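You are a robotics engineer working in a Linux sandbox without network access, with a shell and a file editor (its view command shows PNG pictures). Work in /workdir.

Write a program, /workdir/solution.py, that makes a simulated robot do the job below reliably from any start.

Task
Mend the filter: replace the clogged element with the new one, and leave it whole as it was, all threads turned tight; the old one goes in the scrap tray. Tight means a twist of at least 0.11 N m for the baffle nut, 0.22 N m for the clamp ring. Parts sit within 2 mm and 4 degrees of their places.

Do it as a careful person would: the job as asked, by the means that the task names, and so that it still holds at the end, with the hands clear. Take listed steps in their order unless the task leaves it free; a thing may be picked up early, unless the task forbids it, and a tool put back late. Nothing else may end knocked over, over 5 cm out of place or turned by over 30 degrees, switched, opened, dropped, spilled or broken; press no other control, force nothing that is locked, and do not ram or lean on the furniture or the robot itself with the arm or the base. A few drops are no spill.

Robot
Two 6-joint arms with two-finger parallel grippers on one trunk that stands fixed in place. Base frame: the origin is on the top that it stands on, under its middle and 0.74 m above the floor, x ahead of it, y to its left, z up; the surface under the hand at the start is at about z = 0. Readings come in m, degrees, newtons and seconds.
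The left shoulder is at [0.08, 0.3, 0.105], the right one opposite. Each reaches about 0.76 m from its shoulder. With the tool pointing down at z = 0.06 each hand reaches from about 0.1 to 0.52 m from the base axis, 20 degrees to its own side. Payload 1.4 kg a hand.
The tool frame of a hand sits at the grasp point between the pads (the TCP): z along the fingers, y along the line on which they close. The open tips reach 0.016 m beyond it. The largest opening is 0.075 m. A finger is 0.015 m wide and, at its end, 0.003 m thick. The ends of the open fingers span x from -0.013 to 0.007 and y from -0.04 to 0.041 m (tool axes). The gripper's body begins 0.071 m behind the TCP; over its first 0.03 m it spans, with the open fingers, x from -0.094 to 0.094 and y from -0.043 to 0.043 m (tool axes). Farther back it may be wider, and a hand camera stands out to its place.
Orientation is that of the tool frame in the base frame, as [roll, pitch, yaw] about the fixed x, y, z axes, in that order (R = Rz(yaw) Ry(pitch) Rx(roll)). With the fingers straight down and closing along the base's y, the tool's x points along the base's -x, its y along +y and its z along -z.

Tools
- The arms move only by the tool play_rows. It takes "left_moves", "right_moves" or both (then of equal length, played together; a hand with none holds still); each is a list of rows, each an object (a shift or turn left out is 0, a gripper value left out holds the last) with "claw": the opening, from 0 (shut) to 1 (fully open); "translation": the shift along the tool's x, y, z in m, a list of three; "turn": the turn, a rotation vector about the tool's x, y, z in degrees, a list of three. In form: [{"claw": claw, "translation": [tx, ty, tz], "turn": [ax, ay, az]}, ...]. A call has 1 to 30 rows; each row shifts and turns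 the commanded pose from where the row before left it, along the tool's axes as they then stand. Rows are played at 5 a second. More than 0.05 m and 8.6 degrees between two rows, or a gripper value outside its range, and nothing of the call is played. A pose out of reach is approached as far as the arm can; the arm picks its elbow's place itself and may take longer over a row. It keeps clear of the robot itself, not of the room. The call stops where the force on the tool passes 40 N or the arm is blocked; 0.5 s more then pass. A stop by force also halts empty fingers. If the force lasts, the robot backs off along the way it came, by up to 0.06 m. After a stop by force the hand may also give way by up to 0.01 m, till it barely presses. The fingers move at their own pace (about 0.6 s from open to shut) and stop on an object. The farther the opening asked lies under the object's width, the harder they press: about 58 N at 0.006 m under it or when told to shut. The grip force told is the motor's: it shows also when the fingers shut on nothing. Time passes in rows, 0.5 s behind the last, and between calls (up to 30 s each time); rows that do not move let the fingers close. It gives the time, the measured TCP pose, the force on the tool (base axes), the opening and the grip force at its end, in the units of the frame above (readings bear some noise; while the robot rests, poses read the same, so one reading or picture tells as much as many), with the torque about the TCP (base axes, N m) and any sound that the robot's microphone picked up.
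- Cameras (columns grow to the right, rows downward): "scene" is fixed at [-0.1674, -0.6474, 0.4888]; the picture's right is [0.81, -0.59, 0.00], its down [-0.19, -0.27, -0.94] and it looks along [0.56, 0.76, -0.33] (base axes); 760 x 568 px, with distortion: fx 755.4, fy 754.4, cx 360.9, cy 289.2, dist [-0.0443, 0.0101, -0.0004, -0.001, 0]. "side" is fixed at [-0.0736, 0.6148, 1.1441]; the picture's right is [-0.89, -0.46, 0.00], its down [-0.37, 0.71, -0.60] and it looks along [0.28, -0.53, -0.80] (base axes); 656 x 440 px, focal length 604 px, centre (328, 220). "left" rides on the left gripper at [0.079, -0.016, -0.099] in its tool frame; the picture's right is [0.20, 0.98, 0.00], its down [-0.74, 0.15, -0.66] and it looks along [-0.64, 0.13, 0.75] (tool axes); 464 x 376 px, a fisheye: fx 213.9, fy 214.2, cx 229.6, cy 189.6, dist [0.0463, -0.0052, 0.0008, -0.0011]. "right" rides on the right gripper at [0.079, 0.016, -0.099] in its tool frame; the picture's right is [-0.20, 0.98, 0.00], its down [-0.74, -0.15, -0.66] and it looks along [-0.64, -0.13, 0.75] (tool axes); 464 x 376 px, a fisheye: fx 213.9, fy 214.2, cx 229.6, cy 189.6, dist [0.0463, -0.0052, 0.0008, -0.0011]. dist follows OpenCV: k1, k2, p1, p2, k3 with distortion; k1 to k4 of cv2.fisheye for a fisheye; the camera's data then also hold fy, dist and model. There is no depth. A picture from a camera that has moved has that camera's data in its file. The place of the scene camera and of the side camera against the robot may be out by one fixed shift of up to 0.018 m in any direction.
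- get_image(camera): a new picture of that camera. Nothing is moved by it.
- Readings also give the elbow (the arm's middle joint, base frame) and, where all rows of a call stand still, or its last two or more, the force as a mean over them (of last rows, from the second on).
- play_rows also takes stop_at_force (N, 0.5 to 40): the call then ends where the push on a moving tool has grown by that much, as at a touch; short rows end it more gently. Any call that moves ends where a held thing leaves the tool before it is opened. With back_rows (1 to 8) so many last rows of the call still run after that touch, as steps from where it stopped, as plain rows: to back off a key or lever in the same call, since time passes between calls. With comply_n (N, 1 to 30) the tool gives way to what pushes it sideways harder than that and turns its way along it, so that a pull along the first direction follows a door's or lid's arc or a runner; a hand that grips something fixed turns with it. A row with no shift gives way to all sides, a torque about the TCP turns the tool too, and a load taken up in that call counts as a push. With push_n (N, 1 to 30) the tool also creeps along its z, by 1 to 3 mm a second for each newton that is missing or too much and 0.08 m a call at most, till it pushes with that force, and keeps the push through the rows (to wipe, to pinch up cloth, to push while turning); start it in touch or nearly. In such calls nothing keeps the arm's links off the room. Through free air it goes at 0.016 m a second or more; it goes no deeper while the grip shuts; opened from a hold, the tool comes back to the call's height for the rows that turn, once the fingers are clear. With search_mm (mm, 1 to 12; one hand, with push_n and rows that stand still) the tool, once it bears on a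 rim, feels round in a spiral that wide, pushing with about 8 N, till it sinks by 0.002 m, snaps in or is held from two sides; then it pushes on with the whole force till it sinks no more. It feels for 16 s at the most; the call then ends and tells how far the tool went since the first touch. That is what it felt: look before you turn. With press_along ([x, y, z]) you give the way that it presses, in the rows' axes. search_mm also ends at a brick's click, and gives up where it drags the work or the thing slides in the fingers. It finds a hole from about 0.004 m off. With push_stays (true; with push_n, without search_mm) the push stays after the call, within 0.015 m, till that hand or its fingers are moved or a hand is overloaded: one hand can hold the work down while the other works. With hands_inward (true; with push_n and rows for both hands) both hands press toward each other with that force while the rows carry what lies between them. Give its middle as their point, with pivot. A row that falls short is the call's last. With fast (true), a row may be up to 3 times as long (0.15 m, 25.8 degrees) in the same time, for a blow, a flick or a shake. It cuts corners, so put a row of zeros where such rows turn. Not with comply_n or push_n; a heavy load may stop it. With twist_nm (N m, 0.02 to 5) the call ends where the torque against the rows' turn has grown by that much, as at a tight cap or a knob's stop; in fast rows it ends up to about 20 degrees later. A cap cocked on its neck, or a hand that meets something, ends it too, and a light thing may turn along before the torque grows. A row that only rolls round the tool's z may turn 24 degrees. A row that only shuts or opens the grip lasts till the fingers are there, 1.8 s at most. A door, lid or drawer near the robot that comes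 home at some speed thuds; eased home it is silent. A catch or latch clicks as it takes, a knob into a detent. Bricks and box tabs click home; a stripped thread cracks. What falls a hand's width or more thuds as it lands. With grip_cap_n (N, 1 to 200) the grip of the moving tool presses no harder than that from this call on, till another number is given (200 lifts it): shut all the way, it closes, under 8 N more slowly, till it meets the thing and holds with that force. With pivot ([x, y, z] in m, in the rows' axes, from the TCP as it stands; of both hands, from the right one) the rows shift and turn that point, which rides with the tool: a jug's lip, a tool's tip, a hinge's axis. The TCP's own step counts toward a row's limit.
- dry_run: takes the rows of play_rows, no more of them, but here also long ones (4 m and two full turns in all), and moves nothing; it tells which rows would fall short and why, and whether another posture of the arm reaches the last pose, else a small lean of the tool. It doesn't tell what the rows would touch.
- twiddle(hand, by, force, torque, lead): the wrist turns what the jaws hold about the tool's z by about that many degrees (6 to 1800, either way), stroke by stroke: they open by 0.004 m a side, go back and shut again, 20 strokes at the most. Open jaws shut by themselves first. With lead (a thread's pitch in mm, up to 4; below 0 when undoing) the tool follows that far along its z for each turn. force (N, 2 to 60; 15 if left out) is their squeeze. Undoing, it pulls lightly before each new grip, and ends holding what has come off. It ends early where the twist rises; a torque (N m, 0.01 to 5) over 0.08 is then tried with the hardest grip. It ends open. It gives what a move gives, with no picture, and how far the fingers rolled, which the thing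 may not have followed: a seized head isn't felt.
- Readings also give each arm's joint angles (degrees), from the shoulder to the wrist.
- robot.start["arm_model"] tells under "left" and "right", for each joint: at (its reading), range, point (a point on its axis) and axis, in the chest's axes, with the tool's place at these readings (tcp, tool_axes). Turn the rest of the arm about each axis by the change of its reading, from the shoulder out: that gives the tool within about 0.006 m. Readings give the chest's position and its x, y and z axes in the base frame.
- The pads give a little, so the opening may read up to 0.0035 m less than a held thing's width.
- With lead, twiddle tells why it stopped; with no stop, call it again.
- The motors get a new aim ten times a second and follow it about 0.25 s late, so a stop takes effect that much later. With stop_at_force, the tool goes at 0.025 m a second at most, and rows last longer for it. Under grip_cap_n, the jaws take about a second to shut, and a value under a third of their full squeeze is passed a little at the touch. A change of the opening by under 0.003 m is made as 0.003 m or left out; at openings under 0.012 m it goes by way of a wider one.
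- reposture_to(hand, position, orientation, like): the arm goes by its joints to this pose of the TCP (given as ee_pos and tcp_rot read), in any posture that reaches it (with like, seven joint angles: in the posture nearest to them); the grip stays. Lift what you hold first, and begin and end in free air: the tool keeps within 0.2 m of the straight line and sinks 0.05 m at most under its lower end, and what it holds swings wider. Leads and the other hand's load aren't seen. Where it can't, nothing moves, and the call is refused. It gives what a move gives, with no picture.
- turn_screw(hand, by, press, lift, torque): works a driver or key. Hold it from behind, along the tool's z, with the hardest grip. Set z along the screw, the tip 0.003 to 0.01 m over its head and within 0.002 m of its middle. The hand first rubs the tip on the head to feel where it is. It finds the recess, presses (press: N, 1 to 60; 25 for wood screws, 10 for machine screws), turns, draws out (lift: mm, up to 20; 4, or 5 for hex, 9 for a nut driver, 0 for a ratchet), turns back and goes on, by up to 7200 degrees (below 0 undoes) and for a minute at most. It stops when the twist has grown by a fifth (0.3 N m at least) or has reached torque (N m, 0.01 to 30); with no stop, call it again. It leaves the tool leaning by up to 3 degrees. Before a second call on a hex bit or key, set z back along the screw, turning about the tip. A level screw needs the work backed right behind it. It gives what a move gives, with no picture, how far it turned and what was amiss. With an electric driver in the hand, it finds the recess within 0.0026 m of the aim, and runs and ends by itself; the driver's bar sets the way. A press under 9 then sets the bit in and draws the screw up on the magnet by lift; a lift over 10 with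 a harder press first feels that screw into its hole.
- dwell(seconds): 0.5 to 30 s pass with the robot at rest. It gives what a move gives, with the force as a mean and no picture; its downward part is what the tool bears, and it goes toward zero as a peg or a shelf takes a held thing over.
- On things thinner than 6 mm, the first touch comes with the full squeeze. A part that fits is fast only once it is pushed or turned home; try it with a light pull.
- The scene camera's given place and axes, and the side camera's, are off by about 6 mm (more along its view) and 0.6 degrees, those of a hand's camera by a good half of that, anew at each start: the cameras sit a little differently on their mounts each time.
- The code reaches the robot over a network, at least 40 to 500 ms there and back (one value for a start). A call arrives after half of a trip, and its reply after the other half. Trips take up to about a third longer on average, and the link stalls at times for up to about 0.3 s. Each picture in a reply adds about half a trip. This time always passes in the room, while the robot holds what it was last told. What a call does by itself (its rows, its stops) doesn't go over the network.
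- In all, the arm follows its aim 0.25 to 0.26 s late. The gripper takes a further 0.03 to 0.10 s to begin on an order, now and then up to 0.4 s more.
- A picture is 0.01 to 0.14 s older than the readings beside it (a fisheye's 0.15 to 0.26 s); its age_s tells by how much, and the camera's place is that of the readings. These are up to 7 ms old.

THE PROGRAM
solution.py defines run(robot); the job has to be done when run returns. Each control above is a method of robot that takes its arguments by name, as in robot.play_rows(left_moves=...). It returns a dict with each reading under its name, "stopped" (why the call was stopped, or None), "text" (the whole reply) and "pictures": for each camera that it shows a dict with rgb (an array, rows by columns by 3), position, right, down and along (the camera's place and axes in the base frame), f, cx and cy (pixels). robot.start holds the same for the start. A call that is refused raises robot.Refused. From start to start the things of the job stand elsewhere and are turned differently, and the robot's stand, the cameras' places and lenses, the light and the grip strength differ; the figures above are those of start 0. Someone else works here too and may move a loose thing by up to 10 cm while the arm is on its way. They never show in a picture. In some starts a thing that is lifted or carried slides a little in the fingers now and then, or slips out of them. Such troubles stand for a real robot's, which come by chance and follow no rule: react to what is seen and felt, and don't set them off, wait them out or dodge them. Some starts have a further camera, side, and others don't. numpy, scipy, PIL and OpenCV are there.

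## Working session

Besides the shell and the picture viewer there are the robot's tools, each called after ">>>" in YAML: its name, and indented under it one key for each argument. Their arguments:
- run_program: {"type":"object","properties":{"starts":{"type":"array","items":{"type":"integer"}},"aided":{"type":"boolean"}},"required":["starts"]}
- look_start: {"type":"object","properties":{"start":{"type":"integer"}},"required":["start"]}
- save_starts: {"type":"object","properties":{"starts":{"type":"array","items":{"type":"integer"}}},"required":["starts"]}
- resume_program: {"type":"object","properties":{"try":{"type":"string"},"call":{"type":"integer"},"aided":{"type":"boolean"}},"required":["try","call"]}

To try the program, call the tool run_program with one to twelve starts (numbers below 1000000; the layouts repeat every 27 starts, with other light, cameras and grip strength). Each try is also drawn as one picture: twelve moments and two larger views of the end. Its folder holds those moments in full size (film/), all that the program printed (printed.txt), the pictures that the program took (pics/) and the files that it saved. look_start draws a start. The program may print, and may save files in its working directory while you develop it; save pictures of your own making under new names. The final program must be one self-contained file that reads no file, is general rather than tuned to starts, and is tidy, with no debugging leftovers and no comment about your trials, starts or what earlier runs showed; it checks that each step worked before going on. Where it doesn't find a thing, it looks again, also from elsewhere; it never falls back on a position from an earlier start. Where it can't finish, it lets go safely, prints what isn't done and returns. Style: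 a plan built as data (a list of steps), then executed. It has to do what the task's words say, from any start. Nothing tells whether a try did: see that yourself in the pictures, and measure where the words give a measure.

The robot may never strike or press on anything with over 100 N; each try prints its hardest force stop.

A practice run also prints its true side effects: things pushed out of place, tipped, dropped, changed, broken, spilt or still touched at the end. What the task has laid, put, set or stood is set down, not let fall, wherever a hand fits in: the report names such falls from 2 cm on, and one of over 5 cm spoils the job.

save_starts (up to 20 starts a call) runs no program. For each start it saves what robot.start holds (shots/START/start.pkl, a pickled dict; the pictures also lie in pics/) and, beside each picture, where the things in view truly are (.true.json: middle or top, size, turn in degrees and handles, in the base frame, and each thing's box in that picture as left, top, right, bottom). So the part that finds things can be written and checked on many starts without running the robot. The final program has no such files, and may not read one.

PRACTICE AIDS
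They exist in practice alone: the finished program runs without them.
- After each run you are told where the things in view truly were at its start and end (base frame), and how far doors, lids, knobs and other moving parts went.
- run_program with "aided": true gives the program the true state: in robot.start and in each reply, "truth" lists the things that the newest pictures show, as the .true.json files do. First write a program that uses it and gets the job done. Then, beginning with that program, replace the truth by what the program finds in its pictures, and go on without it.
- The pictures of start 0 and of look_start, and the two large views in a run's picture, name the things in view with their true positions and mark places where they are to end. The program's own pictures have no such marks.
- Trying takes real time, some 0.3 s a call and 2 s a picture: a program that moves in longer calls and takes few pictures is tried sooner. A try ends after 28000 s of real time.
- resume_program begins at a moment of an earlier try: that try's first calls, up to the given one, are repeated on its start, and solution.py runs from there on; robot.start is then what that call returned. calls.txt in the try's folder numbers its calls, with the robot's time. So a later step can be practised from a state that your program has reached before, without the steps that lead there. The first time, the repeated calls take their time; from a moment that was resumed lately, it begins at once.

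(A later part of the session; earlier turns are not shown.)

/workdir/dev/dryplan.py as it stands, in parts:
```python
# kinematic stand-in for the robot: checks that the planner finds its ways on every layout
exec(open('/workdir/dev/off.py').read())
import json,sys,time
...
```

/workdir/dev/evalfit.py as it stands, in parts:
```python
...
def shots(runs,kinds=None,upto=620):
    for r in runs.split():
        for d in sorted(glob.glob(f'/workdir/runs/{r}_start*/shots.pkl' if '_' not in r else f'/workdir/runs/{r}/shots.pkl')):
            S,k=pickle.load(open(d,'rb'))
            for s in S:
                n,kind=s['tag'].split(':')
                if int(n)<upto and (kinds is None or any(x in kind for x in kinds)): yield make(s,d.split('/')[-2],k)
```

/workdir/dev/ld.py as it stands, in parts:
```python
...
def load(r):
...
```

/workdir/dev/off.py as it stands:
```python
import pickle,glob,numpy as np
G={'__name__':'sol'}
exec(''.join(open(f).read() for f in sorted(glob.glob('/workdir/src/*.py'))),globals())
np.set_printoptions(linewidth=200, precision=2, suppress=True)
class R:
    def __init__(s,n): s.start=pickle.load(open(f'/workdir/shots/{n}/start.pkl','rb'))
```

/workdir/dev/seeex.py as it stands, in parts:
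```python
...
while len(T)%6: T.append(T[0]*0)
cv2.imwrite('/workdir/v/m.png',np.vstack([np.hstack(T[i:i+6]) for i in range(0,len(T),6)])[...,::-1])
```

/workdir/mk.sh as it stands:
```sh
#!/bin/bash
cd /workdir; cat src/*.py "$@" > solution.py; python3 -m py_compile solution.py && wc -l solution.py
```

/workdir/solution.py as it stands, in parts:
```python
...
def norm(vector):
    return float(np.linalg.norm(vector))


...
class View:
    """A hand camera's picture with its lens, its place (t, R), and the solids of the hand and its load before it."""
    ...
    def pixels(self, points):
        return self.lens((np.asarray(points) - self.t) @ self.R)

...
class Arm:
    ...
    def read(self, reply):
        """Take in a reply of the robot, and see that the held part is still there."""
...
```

>>> run_program:
  starts: [124,125,126,127,128,129,130,131,132,133,134,135]

```text
start 124: the program ran to its end; ended at 1084 s after 549 calls; force stops 0; side effects: none; picture: runs/041_start124/film.png
truly, at the start (base frame, m): new element middle [0.172, 0.129, 0.018], turned 85.0 degrees; filter bowl middle [0.26, 0.05, 0.098], turned -90.0 degrees; baffle nut middle [0.26, 0.05, 0.098], turned -90.0 degrees; clamp ring middle [0.26, 0.05, 0.057], turned -90.0 degrees; clogged element middle [0.26, 0.05, 0.072], turned -90.0 degrees; scrap top [0.256, 0.331, 0.004], turned -101.0 degrees; scrap tray middle [0.256, 0.331, 0.015], turned -101.0 degrees; filter leaflet middle [0.589, 0.05, 0.234], turned -90.0 degrees
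truly, at the end (base frame, m): new element middle [0.26, 0.051, 0.072], turned 70.0 degrees; filter bowl middle [0.26, 0.05, 0.098], turned -91.0 degrees; baffle nut middle [0.26, 0.05, 0.098], turned -65.0 degrees; clamp ring middle [0.26, 0.05, 0.057], turned -66.0 degrees; clogged element middle [0.247, 0.329, 0.022], turned 0.0 degrees; scrap top [0.256, 0.331, 0.004], turned -101.0 degrees; scrap tray middle [0.256, 0.331, 0.015], turned -101.0 degrees
The filter is mended.

start 125: the program ran to its end; ended at 1161 s after 579 calls; force stops 0; side effects: none; picture: runs/041_start125/film.png
truly, at the start (base frame, m): new element middle [0.073, -0.113, 0.018], turned 178.0 degrees; filter bowl middle [0.26, 0.0, 0.098], turned -90.0 degrees; baffle nut middle [0.26, 0.0, 0.098], turned -90.0 degrees; clamp ring middle [0.26, 0.0, 0.057], turned -90.0 degrees; clogged element middle [0.26, 0.0, 0.072], turned -90.0 degrees; scrap top [0.321, 0.176, 0.004], turned -101.0 degrees; scrap tray middle [0.321, 0.176, 0.015], turned -101.0 degrees; filter leaflet middle [0.589, 0.0, 0.234], turned -90.0 degrees
truly, at the end (base frame, m): new element middle [0.26, 0.0, 0.072], turned 175.0 degrees; filter bowl middle [0.261, 0.0, 0.098], turned -89.0 degrees; baffle nut middle [0.26, 0.0, 0.098], turned -81.0 degrees; clamp ring middle [0.26, 0.0, 0.057], turned -61.0 degrees; clogged element middle [0.316, 0.178, 0.022], turned -58.0 degrees; scrap top [0.321, 0.176, 0.004], turned -101.0 degrees; scrap tray middle [0.321, 0.176, 0.015], turned -101.0 degrees
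The filter is mended.

start 126: the program ran to its end; ended at 1515 s after 641 calls; force stops 0; side effects: none; picture: runs/041_start126/film.png
truly, at the start (base frame, m): new element middle [0.254, -0.261, 0.018], turned -58.0 degrees; filter bowl middle [0.26, -0.1, 0.098], turned -90.0 degrees; baffle nut middle [0.26, -0.1, 0.098], turned -90.0 degrees; clamp ring middle [0.26, -0.1, 0.057], turned -90.0 degrees; clogged element middle [0.26, -0.1, 0.072], turned -90.0 degrees; scrap top [0.329, 0.112, 0.004], turned -108.0 degrees; scrap tray middle [0.329, 0.112, 0.015], turned -108.0 degrees; filter leaflet middle [0.589, -0.1, 0.234], turned -90.0 degrees
truly, at the end (base frame, m): new element middle [0.26, -0.101, 0.072], turned -70.0 degrees; filter bowl middle [0.261, -0.1, 0.098], turned -89.0 degrees; baffle nut middle [0.26, -0.1, 0.098], turned -67.0 degrees; clamp ring middle [0.26, -0.1, 0.057], turned -42.0 degrees; clogged element middle [0.33, 0.117, 0.022], turned -60.0 degrees; scrap top [0.329, 0.112, 0.004], turned -108.0 degrees; scrap tray middle [0.329, 0.112, 0.015], turned -108.0 degrees
Trying to put the new element on the stem: the new element slipped out of the fingers.
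The filter is mended.

start 127: the program ran to its end; ended at 1577 s after 809 calls; force stops 0; side effects: none; picture: runs/041_start127/film.png
truly, at the start (base frame, m): new element middle [0.188, -0.082, 0.018], turned -81.0 degrees; filter bowl middle [0.26, 0.0, 0.098], turned -90.0 degrees; baffle nut middle [0.26, 0.0, 0.098], turned -90.0 degrees; clamp ring middle [0.26, 0.0, 0.057], turned -90.0 degrees; clogged element middle [0.26, 0.0, 0.072], turned -90.0 degrees; scrap top [0.324, 0.229, 0.004], turned -98.0 degrees; scrap tray middle [0.324, 0.229, 0.015], turned -98.0 degrees; filter leaflet middle [0.589, 0.0, 0.234], turned -90.0 degrees
truly, at the end (base frame, m): new element middle [0.26, 0.0, 0.072], turned -72.0 degrees; filter bowl middle [0.26, 0.0, 0.098], turned -91.0 degrees; baffle nut middle [0.26, 0.0, 0.098], turned -60.0 degrees; clamp ring middle [0.26, 0.0, 0.057], turned -82.0 degrees; clogged element middle [0.322, 0.23, 0.022], turned -48.0 degrees; scrap top [0.324, 0.229, 0.004], turned -98.0 degrees; scrap tray middle [0.324, 0.229, 0.015], turned -98.0 degrees
Trying to put the new element on the stem: the new element slipped out of the fingers.
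Trying to put the new element on the stem: the new element slipped out of the fingers.
Trying to put the bowl back: the bowl slipped out of the fingers.
The filter is mended.

start 128: the program ran to its end; ended at 1487 s after 779 calls; force stops 0; side effects: none; picture: runs/041_start128/film.png
truly, at the start (base frame, m): new element middle [0.301, -0.194, 0.018], turned 7.0 degrees; filter bowl middle [0.21, -0.05, 0.098], turned -90.0 degrees; baffle nut middle [0.21, -0.05, 0.098], turned -90.0 degrees; clamp ring middle [0.21, -0.05, 0.057], turned -90.0 degrees; clogged element middle [0.21, -0.05, 0.072], turned -90.0 degrees; scrap top [0.212, 0.191, 0.004], turned -108.0 degrees; filter leaflet middle [0.541, -0.05, 0.234], turned -89.0 degrees; scrap tray middle [0.212, 0.191, 0.015], turned -108.0 degrees
truly, at the end (base frame, m): new element middle [0.21, -0.051, 0.072], turned -8.0 degrees; filter bowl middle [0.211, -0.05, 0.098], turned -89.0 degrees; baffle nut middle [0.21, -0.05, 0.098], turned -63.0 degrees; clamp ring middle [0.21, -0.05, 0.057], turned -63.0 degrees; clogged element middle [0.211, 0.192, 0.022], turned -27.0 degrees; scrap top [0.212, 0.191, 0.004], turned -108.0 degrees; scrap tray middle [0.212, 0.191, 0.015], turned -108.0 degrees
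Trying to put the new element on the stem: the new element slipped out of the fingers.
Trying to put the new element on the stem: the new element slipped out of the fingers.
Trying to put the new element on the stem: the new element slipped out of the fingers.
The filter is mended.

start 129: the program ran to its end; ended at 1264 s after 647 calls; force stops 0; side effects: none; picture: runs/041_start129/film.png
truly, at the start (base frame, m): new element middle [0.207, -0.168, 0.018], turned 94.0 degrees; filter bowl middle [0.26, 0.0, 0.098], turned -90.0 degrees; baffle nut middle [0.26, 0.0, 0.098], turned -90.0 degrees; clamp ring middle [0.26, 0.0, 0.057], turned -90.0 degrees; clogged element middle [0.26, 0.0, 0.072], turned -90.0 degrees; scrap top [0.255, 0.262, 0.004], turned -74.0 degrees; scrap tray middle [0.255, 0.262, 0.015], turned -74.0 degrees; filter leaflet middle [0.589, 0.0, 0.234], turned -90.0 degrees
truly, at the end (base frame, m): new element middle [0.259, 0.0, 0.072], turned 130.0 degrees; filter bowl middle [0.26, 0.0, 0.098], turned -96.0 degrees; baffle nut middle [0.26, 0.0, 0.098], turned -59.0 degrees; clamp ring middle [0.26, 0.0, 0.057], turned -96.0 degrees; clogged element middle [0.252, 0.263, 0.022], turned -16.0 degrees; scrap top [0.255, 0.262, 0.004], turned -74.0 degrees; scrap tray middle [0.255, 0.262, 0.015], turned -74.0 degrees
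The filter is mended.

start 130: the program ran to its end; ended at 1326 s after 562 calls; force stops 0; side effects: none; picture: runs/041_start130/film.png
truly, at the start (base frame, m): new element middle [0.217, -0.105, 0.018], turned 116.0 degrees; filter bowl middle [0.26, 0.05, 0.098], turned -90.0 degrees; baffle nut middle [0.26, 0.05, 0.098], turned -90.0 degrees; clamp ring middle [0.26, 0.05, 0.057], turned -90.0 degrees; clogged element middle [0.26, 0.05, 0.072], turned -90.0 degrees; scrap top [0.297, 0.346, 0.004], turned -79.0 degrees; scrap tray middle [0.297, 0.346, 0.015], turned -79.0 degrees; filter leaflet middle [0.589, 0.05, 0.234], turned -90.0 degrees
truly, at the end (base frame, m): new element middle [0.26, 0.05, 0.072], turned -175.0 degrees; filter bowl middle [0.259, 0.05, 0.098], turned -89.0 degrees; baffle nut middle [0.26, 0.05, 0.098], turned 38.0 degrees; clamp ring middle [0.26, 0.05, 0.057], turned -72.0 degrees; clogged element middle [0.297, 0.342, 0.022], turned -27.0 degrees; scrap top [0.297, 0.346, 0.004], turned -79.0 degrees; scrap tray middle [0.297, 0.346, 0.015], turned -79.0 degrees
The filter is mended.

start 131: the program ran to its end; ended at 1470 s after 603 calls; force stops 0; side effects: none; picture: runs/041_start131/film.png
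truly, at the start (base frame, m): new element middle [0.255, -0.118, 0.018], turned -132.0 degrees; filter bowl middle [0.21, 0.0, 0.098], turned -90.0 degrees; baffle nut middle [0.21, 0.0, 0.098], turned -90.0 degrees; clamp ring middle [0.21, 0.0, 0.057], turned -90.0 degrees; clogged element middle [0.21, 0.0, 0.072], turned -90.0 degrees; scrap top [0.314, 0.169, 0.004], turned -60.0 degrees; scrap tray middle [0.314, 0.169, 0.015], turned -60.0 degrees; filter leaflet middle [0.539, 0.0, 0.234], turned -90.0 degrees
truly, at the end (base frame, m): new element middle [0.21, 0.0, 0.072], turned -111.0 degrees; filter bowl middle [0.21, 0.001, 0.098], turned -86.0 degrees; baffle nut middle [0.21, 0.0, 0.098], turned -70.0 degrees; clamp ring middle [0.21, 0.0, 0.057], turned -76.0 degrees; clogged element middle [0.313, 0.173, 0.022], turned -55.0 degrees; scrap top [0.314, 0.169, 0.004], turned -60.0 degrees; scrap tray middle [0.314, 0.169, 0.015], turned -60.0 degrees
Trying to start the baffle nut on its thread: the baffle nut slipped out of the fingers.
The filter is mended.

start 132: the program ran to its end; ended at 1318 s after 649 calls; force stops 0; side effects: none; picture: runs/041_start132/film.png
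truly, at the start (base frame, m): new element middle [0.269, -0.206, 0.018], turned -159.0 degrees; filter bowl middle [0.26, 0.0, 0.098], turned -90.0 degrees; baffle nut middle [0.26, 0.0, 0.098], turned -90.0 degrees; clamp ring middle [0.26, 0.0, 0.057], turned -90.0 degrees; clogged element middle [0.26, 0.0, 0.072], turned -90.0 degrees; scrap top [0.254, 0.175, 0.004], turned -98.0 degrees; scrap tray middle [0.254, 0.175, 0.015], turned -98.0 degrees; filter leaflet middle [0.589, 0.0, 0.234], turned -90.0 degrees
truly, at the end (base frame, m): new element middle [0.26, 0.0, 0.072], turned -37.0 degrees; filter bowl middle [0.26, 0.001, 0.098], turned -87.0 degrees; baffle nut middle [0.26, 0.0, 0.098], turned -71.0 degrees; clamp ring middle [0.26, 0.0, 0.057], turned -73.0 degrees; clogged element middle [0.25, 0.176, 0.022], turned -67.0 degrees; scrap top [0.254, 0.175, 0.004], turned -98.0 degrees; scrap tray middle [0.254, 0.175, 0.015], turned -98.0 degrees
The filter is mended.

start 133: the program ran to its end; ended at 1211 s after 582 calls; force stops 0; side effects: none; picture: runs/041_start133/film.png
truly, at the start (base frame, m): new element middle [0.053, 0.103, 0.018], turned -130.0 degrees; filter bowl middle [0.26, 0.0, 0.098], turned -90.0 degrees; baffle nut middle [0.26, 0.0, 0.098], turned -90.0 degrees; clamp ring middle [0.26, 0.0, 0.057], turned -90.0 degrees; clogged element middle [0.26, 0.0, 0.072], turned -90.0 degrees; scrap top [0.347, 0.215, 0.004], turned -51.0 degrees; scrap tray middle [0.347, 0.215, 0.015], turned -51.0 degrees; filter leaflet middle [0.578, -0.001, 0.234], turned -90.0 degrees
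truly, at the end (base frame, m): new element middle [0.26, 0.0, 0.072], turned -145.0 degrees; filter bowl middle [0.261, 0.0, 0.098], turned -88.0 degrees; baffle nut middle [0.26, 0.0, 0.098], turned -72.0 degrees; clamp ring middle [0.26, 0.0, 0.057], turned -69.0 degrees; clogged element middle [0.345, 0.219, 0.022], turned -50.0 degrees; scrap top [0.347, 0.215, 0.004], turned -51.0 degrees; scrap tray middle [0.347, 0.215, 0.015], turned -51.0 degrees
The filter is mended.

start 134: the program ran to its end; ended at 1285 s after 559 calls; force stops 0; side effects: none; picture: runs/041_start134/film.png
truly, at the start (base frame, m): new element middle [0.373, -0.048, 0.018], turned -69.0 degrees; filter bowl middle [0.26, 0.05, 0.098], turned -90.0 degrees; baffle nut middle [0.26, 0.05, 0.098], turned -90.0 degrees; clamp ring middle [0.26, 0.05, 0.057], turned -90.0 degrees; clogged element middle [0.26, 0.05, 0.072], turned -90.0 degrees; scrap top [0.238, 0.254, 0.004], turned -75.0 degrees; scrap tray middle [0.238, 0.254, 0.015], turned -75.0 degrees; filter leaflet middle [0.589, 0.05, 0.234], turned -90.0 degrees
truly, at the end (base frame, m): new element middle [0.26, 0.05, 0.072], turned 22.0 degrees; filter bowl middle [0.26, 0.051, 0.098], turned -89.0 degrees; baffle nut middle [0.26, 0.05, 0.098], turned -51.0 degrees; clamp ring middle [0.26, 0.05, 0.057], turned -77.0 degrees; clogged element middle [0.235, 0.256, 0.022], turned -23.0 degrees; scrap top [0.238, 0.254, 0.004], turned -75.0 degrees; scrap tray middle [0.238, 0.254, 0.015], turned -75.0 degrees
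The filter is mended.

start 135: the program ran to its end; ended at 1265 s after 574 calls; force stops 0; side effects: none; picture: runs/041_start135/film.png
truly, at the start (base frame, m): new element middle [0.388, -0.193, 0.018], turned 177.0 degrees; filter bowl middle [0.26, -0.05, 0.098], turned -90.0 degrees; baffle nut middle [0.26, -0.05, 0.098], turned -90.0 degrees; clamp ring middle [0.26, -0.05, 0.057], turned -90.0 degrees; clogged element middle [0.26, -0.05, 0.072], turned -90.0 degrees; scrap top [0.177, 0.148, 0.004], turned -95.0 degrees; scrap tray middle [0.177, 0.148, 0.015], turned -95.0 degrees; filter leaflet middle [0.589, -0.05, 0.234], turned -90.0 degrees
truly, at the end (base frame, m): new element middle [0.26, -0.051, 0.072], turned -141.0 degrees; filter bowl middle [0.26, -0.05, 0.098], turned -86.0 degrees; baffle nut middle [0.26, -0.05, 0.098], turned -53.0 degrees; clamp ring middle [0.26, -0.05, 0.057], turned -67.0 degrees; clogged element middle [0.179, 0.15, 0.022], turned -52.0 degrees; scrap top [0.177, 0.148, 0.004], turned -95.0 degrees; scrap tray middle [0.177, 0.148, 0.015], turned -95.0 degrees
The filter is mended.
```

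```bash
cd /workdir && cmp solution.py runs/041_start124/solution.py && cp solution.py dev/good_041.py
grep -h ' tighten ' runs/039_start20[0234567]/printed.txt | sed -E 's/.*tighten (baffle nut|clamp ring).*\[([^][]*)\]$/\1: \2/' | awk -F, '{n=NF; printf "%s ... ", substr($1,1,10); for(i=(n>5?n-4:2);i<=n;i++) printf "%s", $i; print ""}' | sort
cat > /tmp/ends.py <<'E'
import pickle,cv2,numpy as np,sys
sys.argv=sys.argv[:1]
exec(open('/workdir/dev/off.py').read())
T=[]
for run in ('039_start204','039_start206','039_start205'):
    S,_=pickle.load(open(f'/workdir/runs/{run}/shots.pkl','rb')); got={}
    for s in S:
        t=s['truth'].get('new element')
        if t is None or not ('pick' in s['tag'] or 'refit' in s['tag']): continue
        v=View(s['view']); d=norm(t[0]-v.t); key='up' if t[1]<10 else 'down' if t[1]>170 else 'lying' if 80<t[1]<100 else None
        if key and d<0.16 and (key not in got or d<got[key][0]): got[key]=(d,v,t,s['tag'])
    for key,(d,v,t,tag) in got.items():
        c=v.pixels(t[0][None])[0]; im=cv2.getRectSubPix(np.uint8(v.rgb.clip(0,255)),(100,100),tuple(map(float,c)))
        im=cv2.resize(im,None,fx=3,fy=3,interpolation=cv2.INTER_CUBIC); cv2.putText(im,f'{run[9:]} {key}',(4,18),0,.6,(255,255,255),2); T.append(im)
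while len(T)%4: T.append(T[0]*0)
cv2.imwrite('/workdir/v/m.png',np.vstack([np.hstack(T[i:i+4]) for i in range(0,len(T),4)])[...,::-1])
E
python3 /tmp/ends.py
```

```text
STEP 14 [1 ... 
STEP 14 [5 ... 
STEP 14 [6 ... 
STEP 14 [6 ... 
STEP 14 [7 ... 
STEP 14 [7 ... 
STEP 14 [7 ... 
STEP 9 [11 ... 
STEP 9 [44 ... 
STEP 9 [47 ... 
STEP 9 [48 ... 
STEP 9 [60 ... 
STEP 9 [65 ... 
STEP 9 [66 ... 
```

View /workdir/v/m.png

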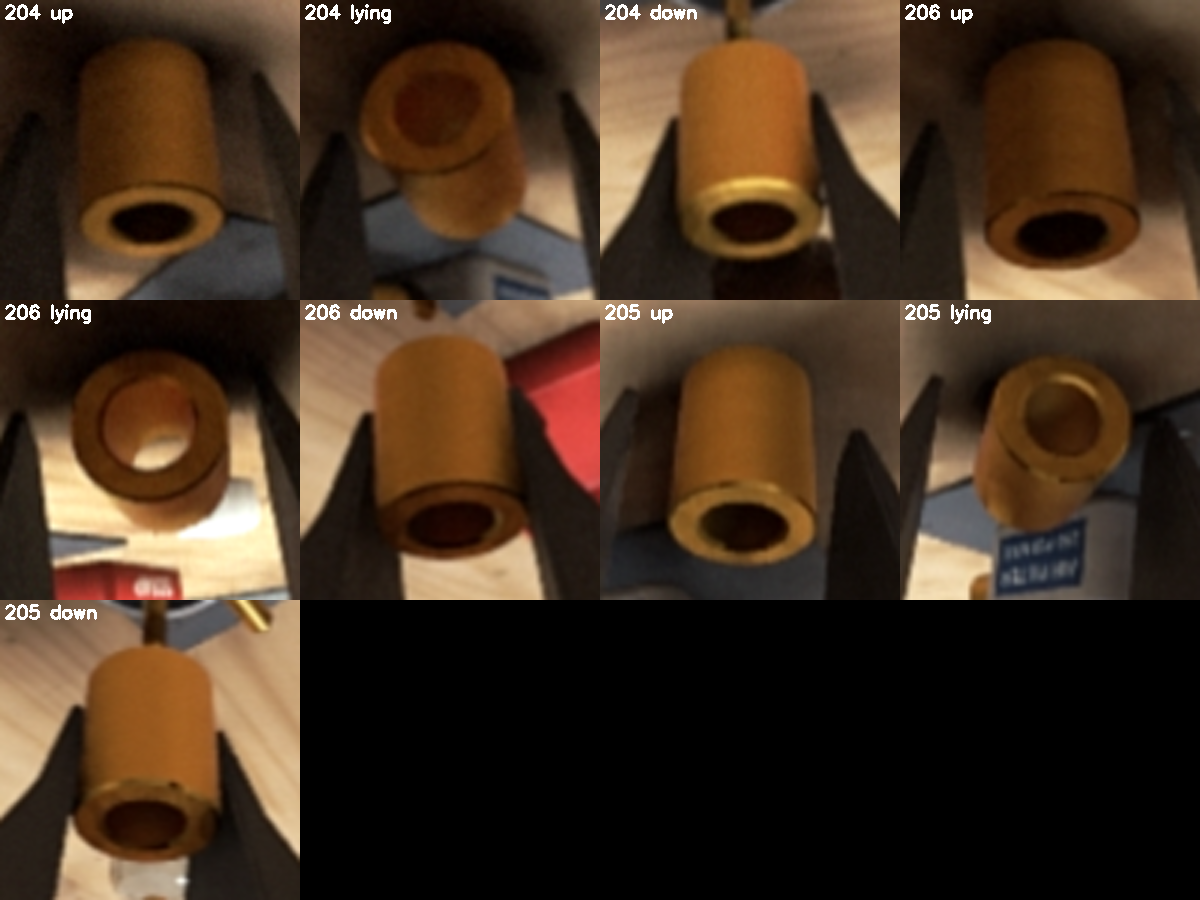

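```bash
cd /workdir && cmp solution.py dev/good_041.py && echo same && wc -l solution.py && python3 dev/lint.py; ls; ls -d */ | head -50
```

```text
same
2075 solution.py
unused []
undefined []
long []
__pycache__
dev
dryall.sh
mk.sh
pics
runs
shots
solution.py
src
src_038
src_old
start0
v
__pycache__/
dev/
pics/
runs/
shots/
src/
src_038/
src_old/
start0/
v/
```

```bash
cd /workdir && grep -n "open(\|import \|pickle\|truth\|imwrite\|np.load\|np.save" solution.py; grep -n "#" solution.py | head -120
```

```text
7:from itertools import combinations, islice, product, takewhile
9:import cv2
10:import numpy as np
11:from scipy.ndimage import gaussian_filter1d, map_coordinates
12:from scipy.spatial import ConvexHull
13:from scipy.spatial.transform import Rotation
15:# Geometry
106:# Pictures
109:# Convex solids, as their corners: the filter's in the frame of its plate, the gripper's in the tool's.
365:# The parts, and how to find them
367:# A part that is tilted by less than this stands upright.
717:# The arms
720:# For each joint, in degrees: how far it stops short of its aim, how far it hangs off it, how far it bends for each N m,
721:# the play in its gear, and how uncertain it stays. These are first guesses, which each arm refines as it works.
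727:# The arm's errors: joint zeros (6), sag of the three pitch joints (3), base shift (3), camera mount (6), backlash (6).
838:    # Calibration
918:    # Motion
1056:# Keeping clear of things
1160:# Shapes in mm: the filter's head and the room that is kept free for the leaflet behind it in the frame of the plate,
1161:# the tray's walls in its own, and the trunk's foot from between the shoulders.
1266:# The work
1294:# How far the hand pulls to try whether a thread holds.
1296:# The merits of a fit that is worth a closer look, and of one that is believed.
1298:# Where a hand looks round from: radius, heading, height, lean.
1552:        # Where not to set the held part down: where it was taken from, and where that has been tried in vain.
2027:# The plan: each step in words, what does it, and the things that it is done to.
```

```bash
cd /workdir && ls runs | grep 041; ls runs/041_start128 runs/041_start128/film; ls runs/041* -d; cat runs/041_start128/printed.txt | head -60; sed -n 2020,2075p solution.py
```

```text
041_start124
041_start125
041_start126
041_start127
041_start128
041_start129
041_start130
041_start131
041_start132
041_start133
041_start134
041_start135
runs/041_start128:
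calls.txt
film
film.png
pics
printed.txt
solution.py

runs/041_start128/film:
00_0s.png
01_49s.png
02_84s.png
03_136s.png
04_221s.png
05_351s.png
06_497s.png
07_677s.png
08_838s.png
09_1036s.png
10_1214s.png
11_1487s.png
runs/041_start124
runs/041_start125
runs/041_start126
runs/041_start127
runs/041_start128
runs/041_start129
runs/041_start130
runs/041_start131
runs/041_start132
runs/041_start133
runs/041_start134
runs/041_start135
Trying to put the new element on the stem: the new element slipped out of the fingers.
Trying to put the new element on the stem: the new element slipped out of the fingers.
Trying to put the new element on the stem: the new element slipped out of the fingers.
The filter is mended.
            arm.follow(self.bench.way_up(arm, arm.q, arm.opening, 0.14))

    def withdraw(self):
        for arm in self.arms:
            self.rest(arm)


# The plan: each step in words, what does it, and the things that it is done to.

PLAN = [
    ("draw the hands back", Job.draw_back),
    ("find the filter, the scrap tray and the new element", Job.survey),
    ("undo the clamp ring", Job.undo, RING_THREAD),
    ("set the bowl and the ring aside", Job.set_aside, BOWL),
    ("undo the baffle nut", Job.undo, NUT_THREAD),
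    ("set the baffle nut aside", Job.set_aside, NUT),
    ("put the clogged element in the scrap tray", Job.scrap, OLD),
    ("put the new element on the stem", Job.mount, NEW),
    ("start the baffle nut on its thread", Job.start_nut),
    ("tighten the baffle nut", Job.tighten, NUT_THREAD),
    ("see that the baffle nut is down", Job.check_seat, NUT_THREAD),
    ("put the bowl back", Job.mount, BOWL),
    ("have the clamp ring round the bowl", Job.mount_ring),
    ("start the clamp ring on its thread", Job.start_ring),
    ("tighten the clamp ring", Job.tighten, RING_THREAD),
    ("see that the clamp ring is down", Job.check_seat, RING_THREAD),
    ("see that the clogged element is still in the scrap tray", Job.check_scrap, OLD),
    ("take the hands clear", Job.withdraw),
]
ATTEMPTS = 8


def perform(job, words, action, *things):
    """Carry out one step, going on from what is then found if it meets trouble."""
    for attempt in range(ATTEMPTS):
        try:
            if attempt:
                job.recover()
            action(job, *things)
            return True
        except Exception as trouble:
            print("Trying to %s: %s." % (words, trouble))
    return False


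def run(robot):
    job = Job(robot)
    for number, step in enumerate(PLAN):
        if not perform(job, *step):
            perform(job, "let go", Job.recover)
            perform(job, *PLAN[-1])
            print("Not done: %s." % "; ".join(words for words, *_ in PLAN[number:-1] or PLAN[-1:]))
            return
    print("The filter is mended.")
```

View /workdir/runs/041_start128/film.png

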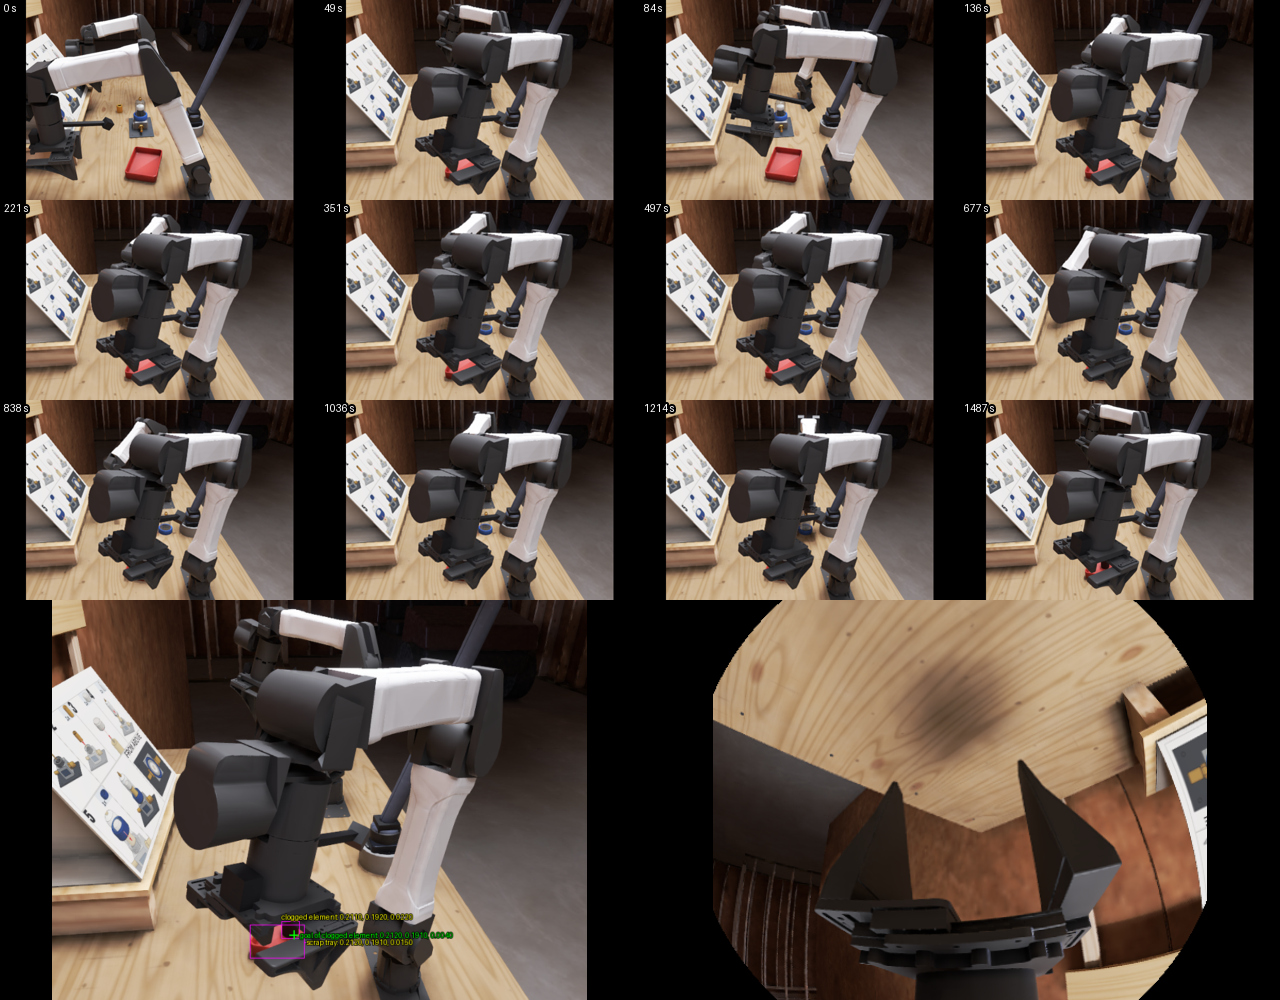

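```bash
cd /workdir && for s in $(seq 124 135); do echo "== $s: $(cmp runs/041_start$s/solution.py solution.py && echo same)"; cat runs/041_start$s/printed.txt; done; head -5 runs/041_start124/calls.txt; tail -3 runs/041_start124/calls.txt
```

```text
== 124: same
The filter is mended.
== 125: same
The filter is mended.
== 126: same
Trying to put the new element on the stem: the new element slipped out of the fingers.
The filter is mended.
== 127: same
Trying to put the new element on the stem: the new element slipped out of the fingers.
Trying to put the new element on the stem: the new element slipped out of the fingers.
Trying to put the bowl back: the bowl slipped out of the fingers.
The filter is mended.
== 128: same
Trying to put the new element on the stem: the new element slipped out of the fingers.
Trying to put the new element on the stem: the new element slipped out of the fingers.
Trying to put the new element on the stem: the new element slipped out of the fingers.
The filter is mended.
== 129: same
The filter is mended.
== 130: same
The filter is mended.
== 131: same
Trying to start the baffle nut on its thread: the baffle nut slipped out of the fingers.
The filter is mended.
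== 132: same
The filter is mended.
== 133: same
The filter is mended.
== 134: same
The filter is mended.
== 135: same
The filter is mended.
1 1.0 s reposture_to
2 4.6 s play_rows
3 5.4 s reposture_to
4 8.9 s play_rows
5 14.7 s play_rows
547 1081.0 s get_image
548 1081.4 s dry_run
549 1084.3 s play_rows
```

```bash
cd /workdir && sed -n 1266,1305p solution.py; grep -n "def " solution.py | sed -n '/class Job/,$p' | head -5; awk '/^class Job/,/^# The plan/' solution.py
```

```text
# The work

class Thread:
    """A threaded part and how the hand turns it: in strokes between two rolls, going round the filter's axis.

    rolls: the strokes' ends and, between them, the roll at which the hand comes in. They count towards the other arm.
    step, twist: the last turning is done in steps of so many degrees, till the twist has grown by so many N m. That is
    more than twice what counts as tight, since the joints' friction blurs the reading.
    """

    def __init__(self, part, pitch, turns, lean, rolls, offset, step, twist):
        self.part, self.pitch, self.turns = part, pitch * MM, turns
        self.rolls, self.step, self.twist = rolls, step, twist
        self.hold = Hold(part, np.array(offset) * MM, lean)
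        self.loose = part.home + self.pitch * turns


RING_THREAD = Thread(RING, pitch=2, turns=3, lean=-18, rolls=(-130, -90, -45), offset=(-1, 0, 11), step=6, twist=0.55)
NUT_THREAD = Thread(NUT, pitch=1, turns=6, lean=4, rolls=(-100, 90, 100), offset=(0, 0, 10), step=8, twist=0.3)


class Goal:
    """Where a part's middle is to go, from how far above and at what tilt, and the arms and rolls that may bring it."""

    def __init__(self, point, over, arms, tilt=0, rolls=(0, 30, -30, 60, -60, 90, -90, 120, -120, 150, -150, 180)):
        self.point, self.over, self.arms, self.tilt, self.rolls = point, over, arms, tilt, rolls


# How far the hand pulls to try whether a thread holds.
PULL = 14 * MM
# The merits of a fit that is worth a closer look, and of one that is believed.
LIKELY, SURE = 1.2, 1.5
# Where a hand looks round from: radius, heading, height, lean.
LOOKOUTS = [(0.22, heading, 0.2, 14) for heading in (75, 40, 5)]
FURTHER_LOOKOUTS = [(radius, heading, 0.19, 14) for radius in (0.3, 0.18) for heading in (-30, 0, 25, 50, 75, 95)]


def companions(part):
    return [BOWL, RING] if part in (BOWL, RING) else [part]

class Job(Handler):
    """Turns the threads, and ends the work safely."""

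    def height(self, part):
        return self.bench.places[part].p[2]

    def orbit(self, hold, rolls, heights, free=False):
        """Take the hand round the filter's axis from one roll and height to another."""
        arm, count = self.main, int(abs(rolls[1] - rolls[0]) / 7) + 2
        marks = np.linspace((rolls[0], heights[0]), (rolls[1], heights[1]), count)[1:]
        arm.follow(arm.path_through([hold.stance(arm, self.bench.axis(z), roll) for roll, z in marks]), free)

    def sweep(self, thread):
        """The roll at which the hand comes to a threaded part, and the two ends of the strokes that it can reach."""
        arm = self.main
        low, way_in, high = np.sort(np.array(thread.rolls) * arm.inward)

        def reaches(roll, rise):
            heights = thread.part.home, thread.loose + rise
            return all(arm.reach(thread.hold.stance(arm, self.bench.axis(z), roll)) is not None for z in heights)

        def last(rolls):
            passed = takewhile(lambda roll: reaches(roll, 0.01), rolls)
            return next((roll for roll in list(passed)[::-1] if reaches(roll, PULL + 3 * MM)), way_in)

        low, high = last(np.arange(way_in, low - 1, -5)), last(np.arange(way_in, high + 1, 5))
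        if high - low < 25:
            raise Trouble("the hand has no room to turn the %s" % thread.part.name)
        return way_in, low, high

    def enter(self, thread, undoing):
        """Bring the open fingers round a threaded part, ready for a stroke. Returns the strokes' ends."""
        arm, z = self.main, self.height(thread.part)
        way_in, low, high = self.sweep(thread)
        self.travel(arm, thread.hold.stance(arm, self.bench.axis(z + 0.01), way_in), thread.part.opening)
        self.look(arm)
        self.orbit(thread.hold, (way_in, low if undoing else high), (z + 0.01, z), free=True)
        self.look(arm)
        arm.settle(thread.hold.stance(arm, self.bench.axis(z), low if undoing else high))
        return low, high

    def stroke(self, thread, start, end, press=0.0, hold=None):
        """Turn the gripped part from one roll to another, following its thread or aiming so far below it."""
        before = self.height(thread.part)
        after = np.clip(before + thread.pitch * (end - start) / 360, thread.part.home, thread.loose)
        self.orbit(hold or thread.hold, (start, end), (before - press, after - press))
        self.bench.places[thread.part] = Frame(self.bench.axis(after))

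    def swing_back(self, thread, start, end):
        self.main.claw(thread.part.opening)
        self.orbit(thread.hold, (start, end), [self.height(thread.part)] * 2, free=True)

    def comes_off(self):
        """Pull lightly on the gripped part, and lower it again. True if it came along."""
        arm = self.main
        before = arm.pose()
        arm.line(before.shifted(PULL * UP), free=False)
        off = arm.pose().p[2] - before.p[2] > PULL / 2 and arm.reply[arm.side + "_contact_force"][2] > -8
        arm.line(before, free=False)
        return off

    def undo(self, thread):
        """Turn a part up till a pull shows that it is off. The nut is then lifted, the ring left for the bowl."""
        arm, part = self.main, thread.part
        low, high = self.enter(thread, undoing=True)
        for count in range(int(540 * thread.turns / (high - low))):
            self.grip(arm, thread.hold, 25 if count or self.height(part) > thread.loose - thread.pitch else 40)
            turning = count or self.height(part) < thread.loose
            if turning:
                self.stroke(thread, low, high)
            if self.height(part) > thread.loose - thread.pitch / 4 and self.comes_off():
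                self.bench.places[part] = Frame(self.bench.axis(thread.loose))
                if part is NUT:
                    self.lift(arm, part, self.bench.places.pop(part))
                else:
                    arm.claw(part.opening)
                return
            if turning:
                self.swing_back(thread, high, low)
        self.measure(arm, part, part.home)
        raise Trouble("the %s doesn't come off its thread" % part.name)

    def start_nut(self):
        """Set the nut on the stem, give it a first turn, and see by a pull that it has caught."""
        thread = NUT_THREAD
        low, high = self.sweep(thread)[1:]
        goal = Goal(self.bench.axis(thread.loose), NUT.clear - thread.loose, [self.main], 0, (high - 10, high - 25))
        arm, roll = self.insert(NUT, goal)
        hold, arm.hold = arm.hold, None
        self.bench.places[NUT] = Frame(goal.point)
        self.stroke(thread, roll, low + 10, 3 * MM, hold)
        off = self.comes_off()
        arm.claw(NUT.opening)
        if off:
            self.bench.places[NUT] = Frame(goal.point)
            raise Trouble("the baffle nut doesn't catch its thread")

    def start_ring(self):
        """Turn the ring under a light press till a pull shows that it has caught."""
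        thread = RING_THREAD
        low, high = self.enter(thread, undoing=False)
        for count in range(10):
            self.grip(self.main, thread.hold, 20)
            self.stroke(thread, high, low, 2 * MM)
            if count and not self.comes_off():
                self.main.claw(RING.opening)
                return
            if count:
                self.bench.places[RING] = Frame(self.bench.axis(thread.loose))
            self.swing_back(thread, low, high)
        raise Trouble("the clamp ring doesn't catch its thread")

    def tighten(self, thread):
        """Run a part down with a grip that slips before harm is done, then turn it in steps till the twist is up."""
        arm, part = self.main, thread.part
        low, high = self.enter(thread, undoing=False)
        while (left := (self.height(part) - part.home) / thread.pitch * 360 - 40) > 15:
            end = max(low, high - left)
            self.grip(arm, thread.hold, 6)
            self.stroke(thread, high, end)
            self.swing_back(thread, end, high)
        idle = 0.25
        for _ in range(int(540 / (high - low))):
            self.grip(arm, thread.hold, 28)
            for roll in np.arange(high, low + thread.step - 1, -thread.step):
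                self.stroke(thread, roll, roll - thread.step)
                twist = arm.reply[arm.side + "_torque"][2]
                if twist > max(idle, 0.05) + thread.twist:
                    arm.claw(part.opening)
                    arm.line(arm.pose().shifted(0.012 * UP))
                    return
                idle = min(idle, twist)
            self.swing_back(thread, roll - thread.step, high)
        raise Trouble("the %s doesn't come tight" % part.name)

    def check_seat(self, thread):
        """See that a tight part is all the way down, and turn it on if it isn't."""
        part = thread.part
        z = self.measure(self.main, part, part.home)
        if z is None:
            raise Trouble("the %s isn't seen in its place" % part.name)
        if z > part.home + 2.5 * MM:
            self.tighten(thread)
            raise Trouble("the %s stood %.0f mm high" % (part.name, (z - part.home) / MM))

    def put_down(self, arm):
        """Lower the held part where it is till it rests on something, and let go of it."""
        hold, tool = arm.hold, arm.pose()
        bottom = (tool @ hold.frame).place(hold.part.points)[:, 2].min()
        for depth in np.linspace(0, bottom + 2 * MM, int(bottom / 0.008) + 2)[1:]:
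            arm.line(tool.shifted(-depth * UP), 0.004, free=False)
            if arm.pose().p[2] > tool.p[2] - depth + 6 * MM:
                break
        arm.relax()
        arm.hold = None
        arm.claw(hold.opening)

    def recover(self):
        """Get the hands free and up, setting down what they hold."""
        for arm in self.arms:
            try:
                if arm.hold:
                    self.set_aside(arm.hold.part)
            except (Trouble, self.robot.Refused):
                if arm.hold:
                    self.put_down(arm)
            if arm.reply[arm.side + "_finger_force"] > 2:
                arm.claw(arm.opening + 0.02)
            arm.follow(self.bench.way_up(arm, arm.q, arm.opening, 0.14))

    def withdraw(self):
        for arm in self.arms:
            self.rest(arm)


# The plan: each step in words, what does it, and the things that it is done to.
```

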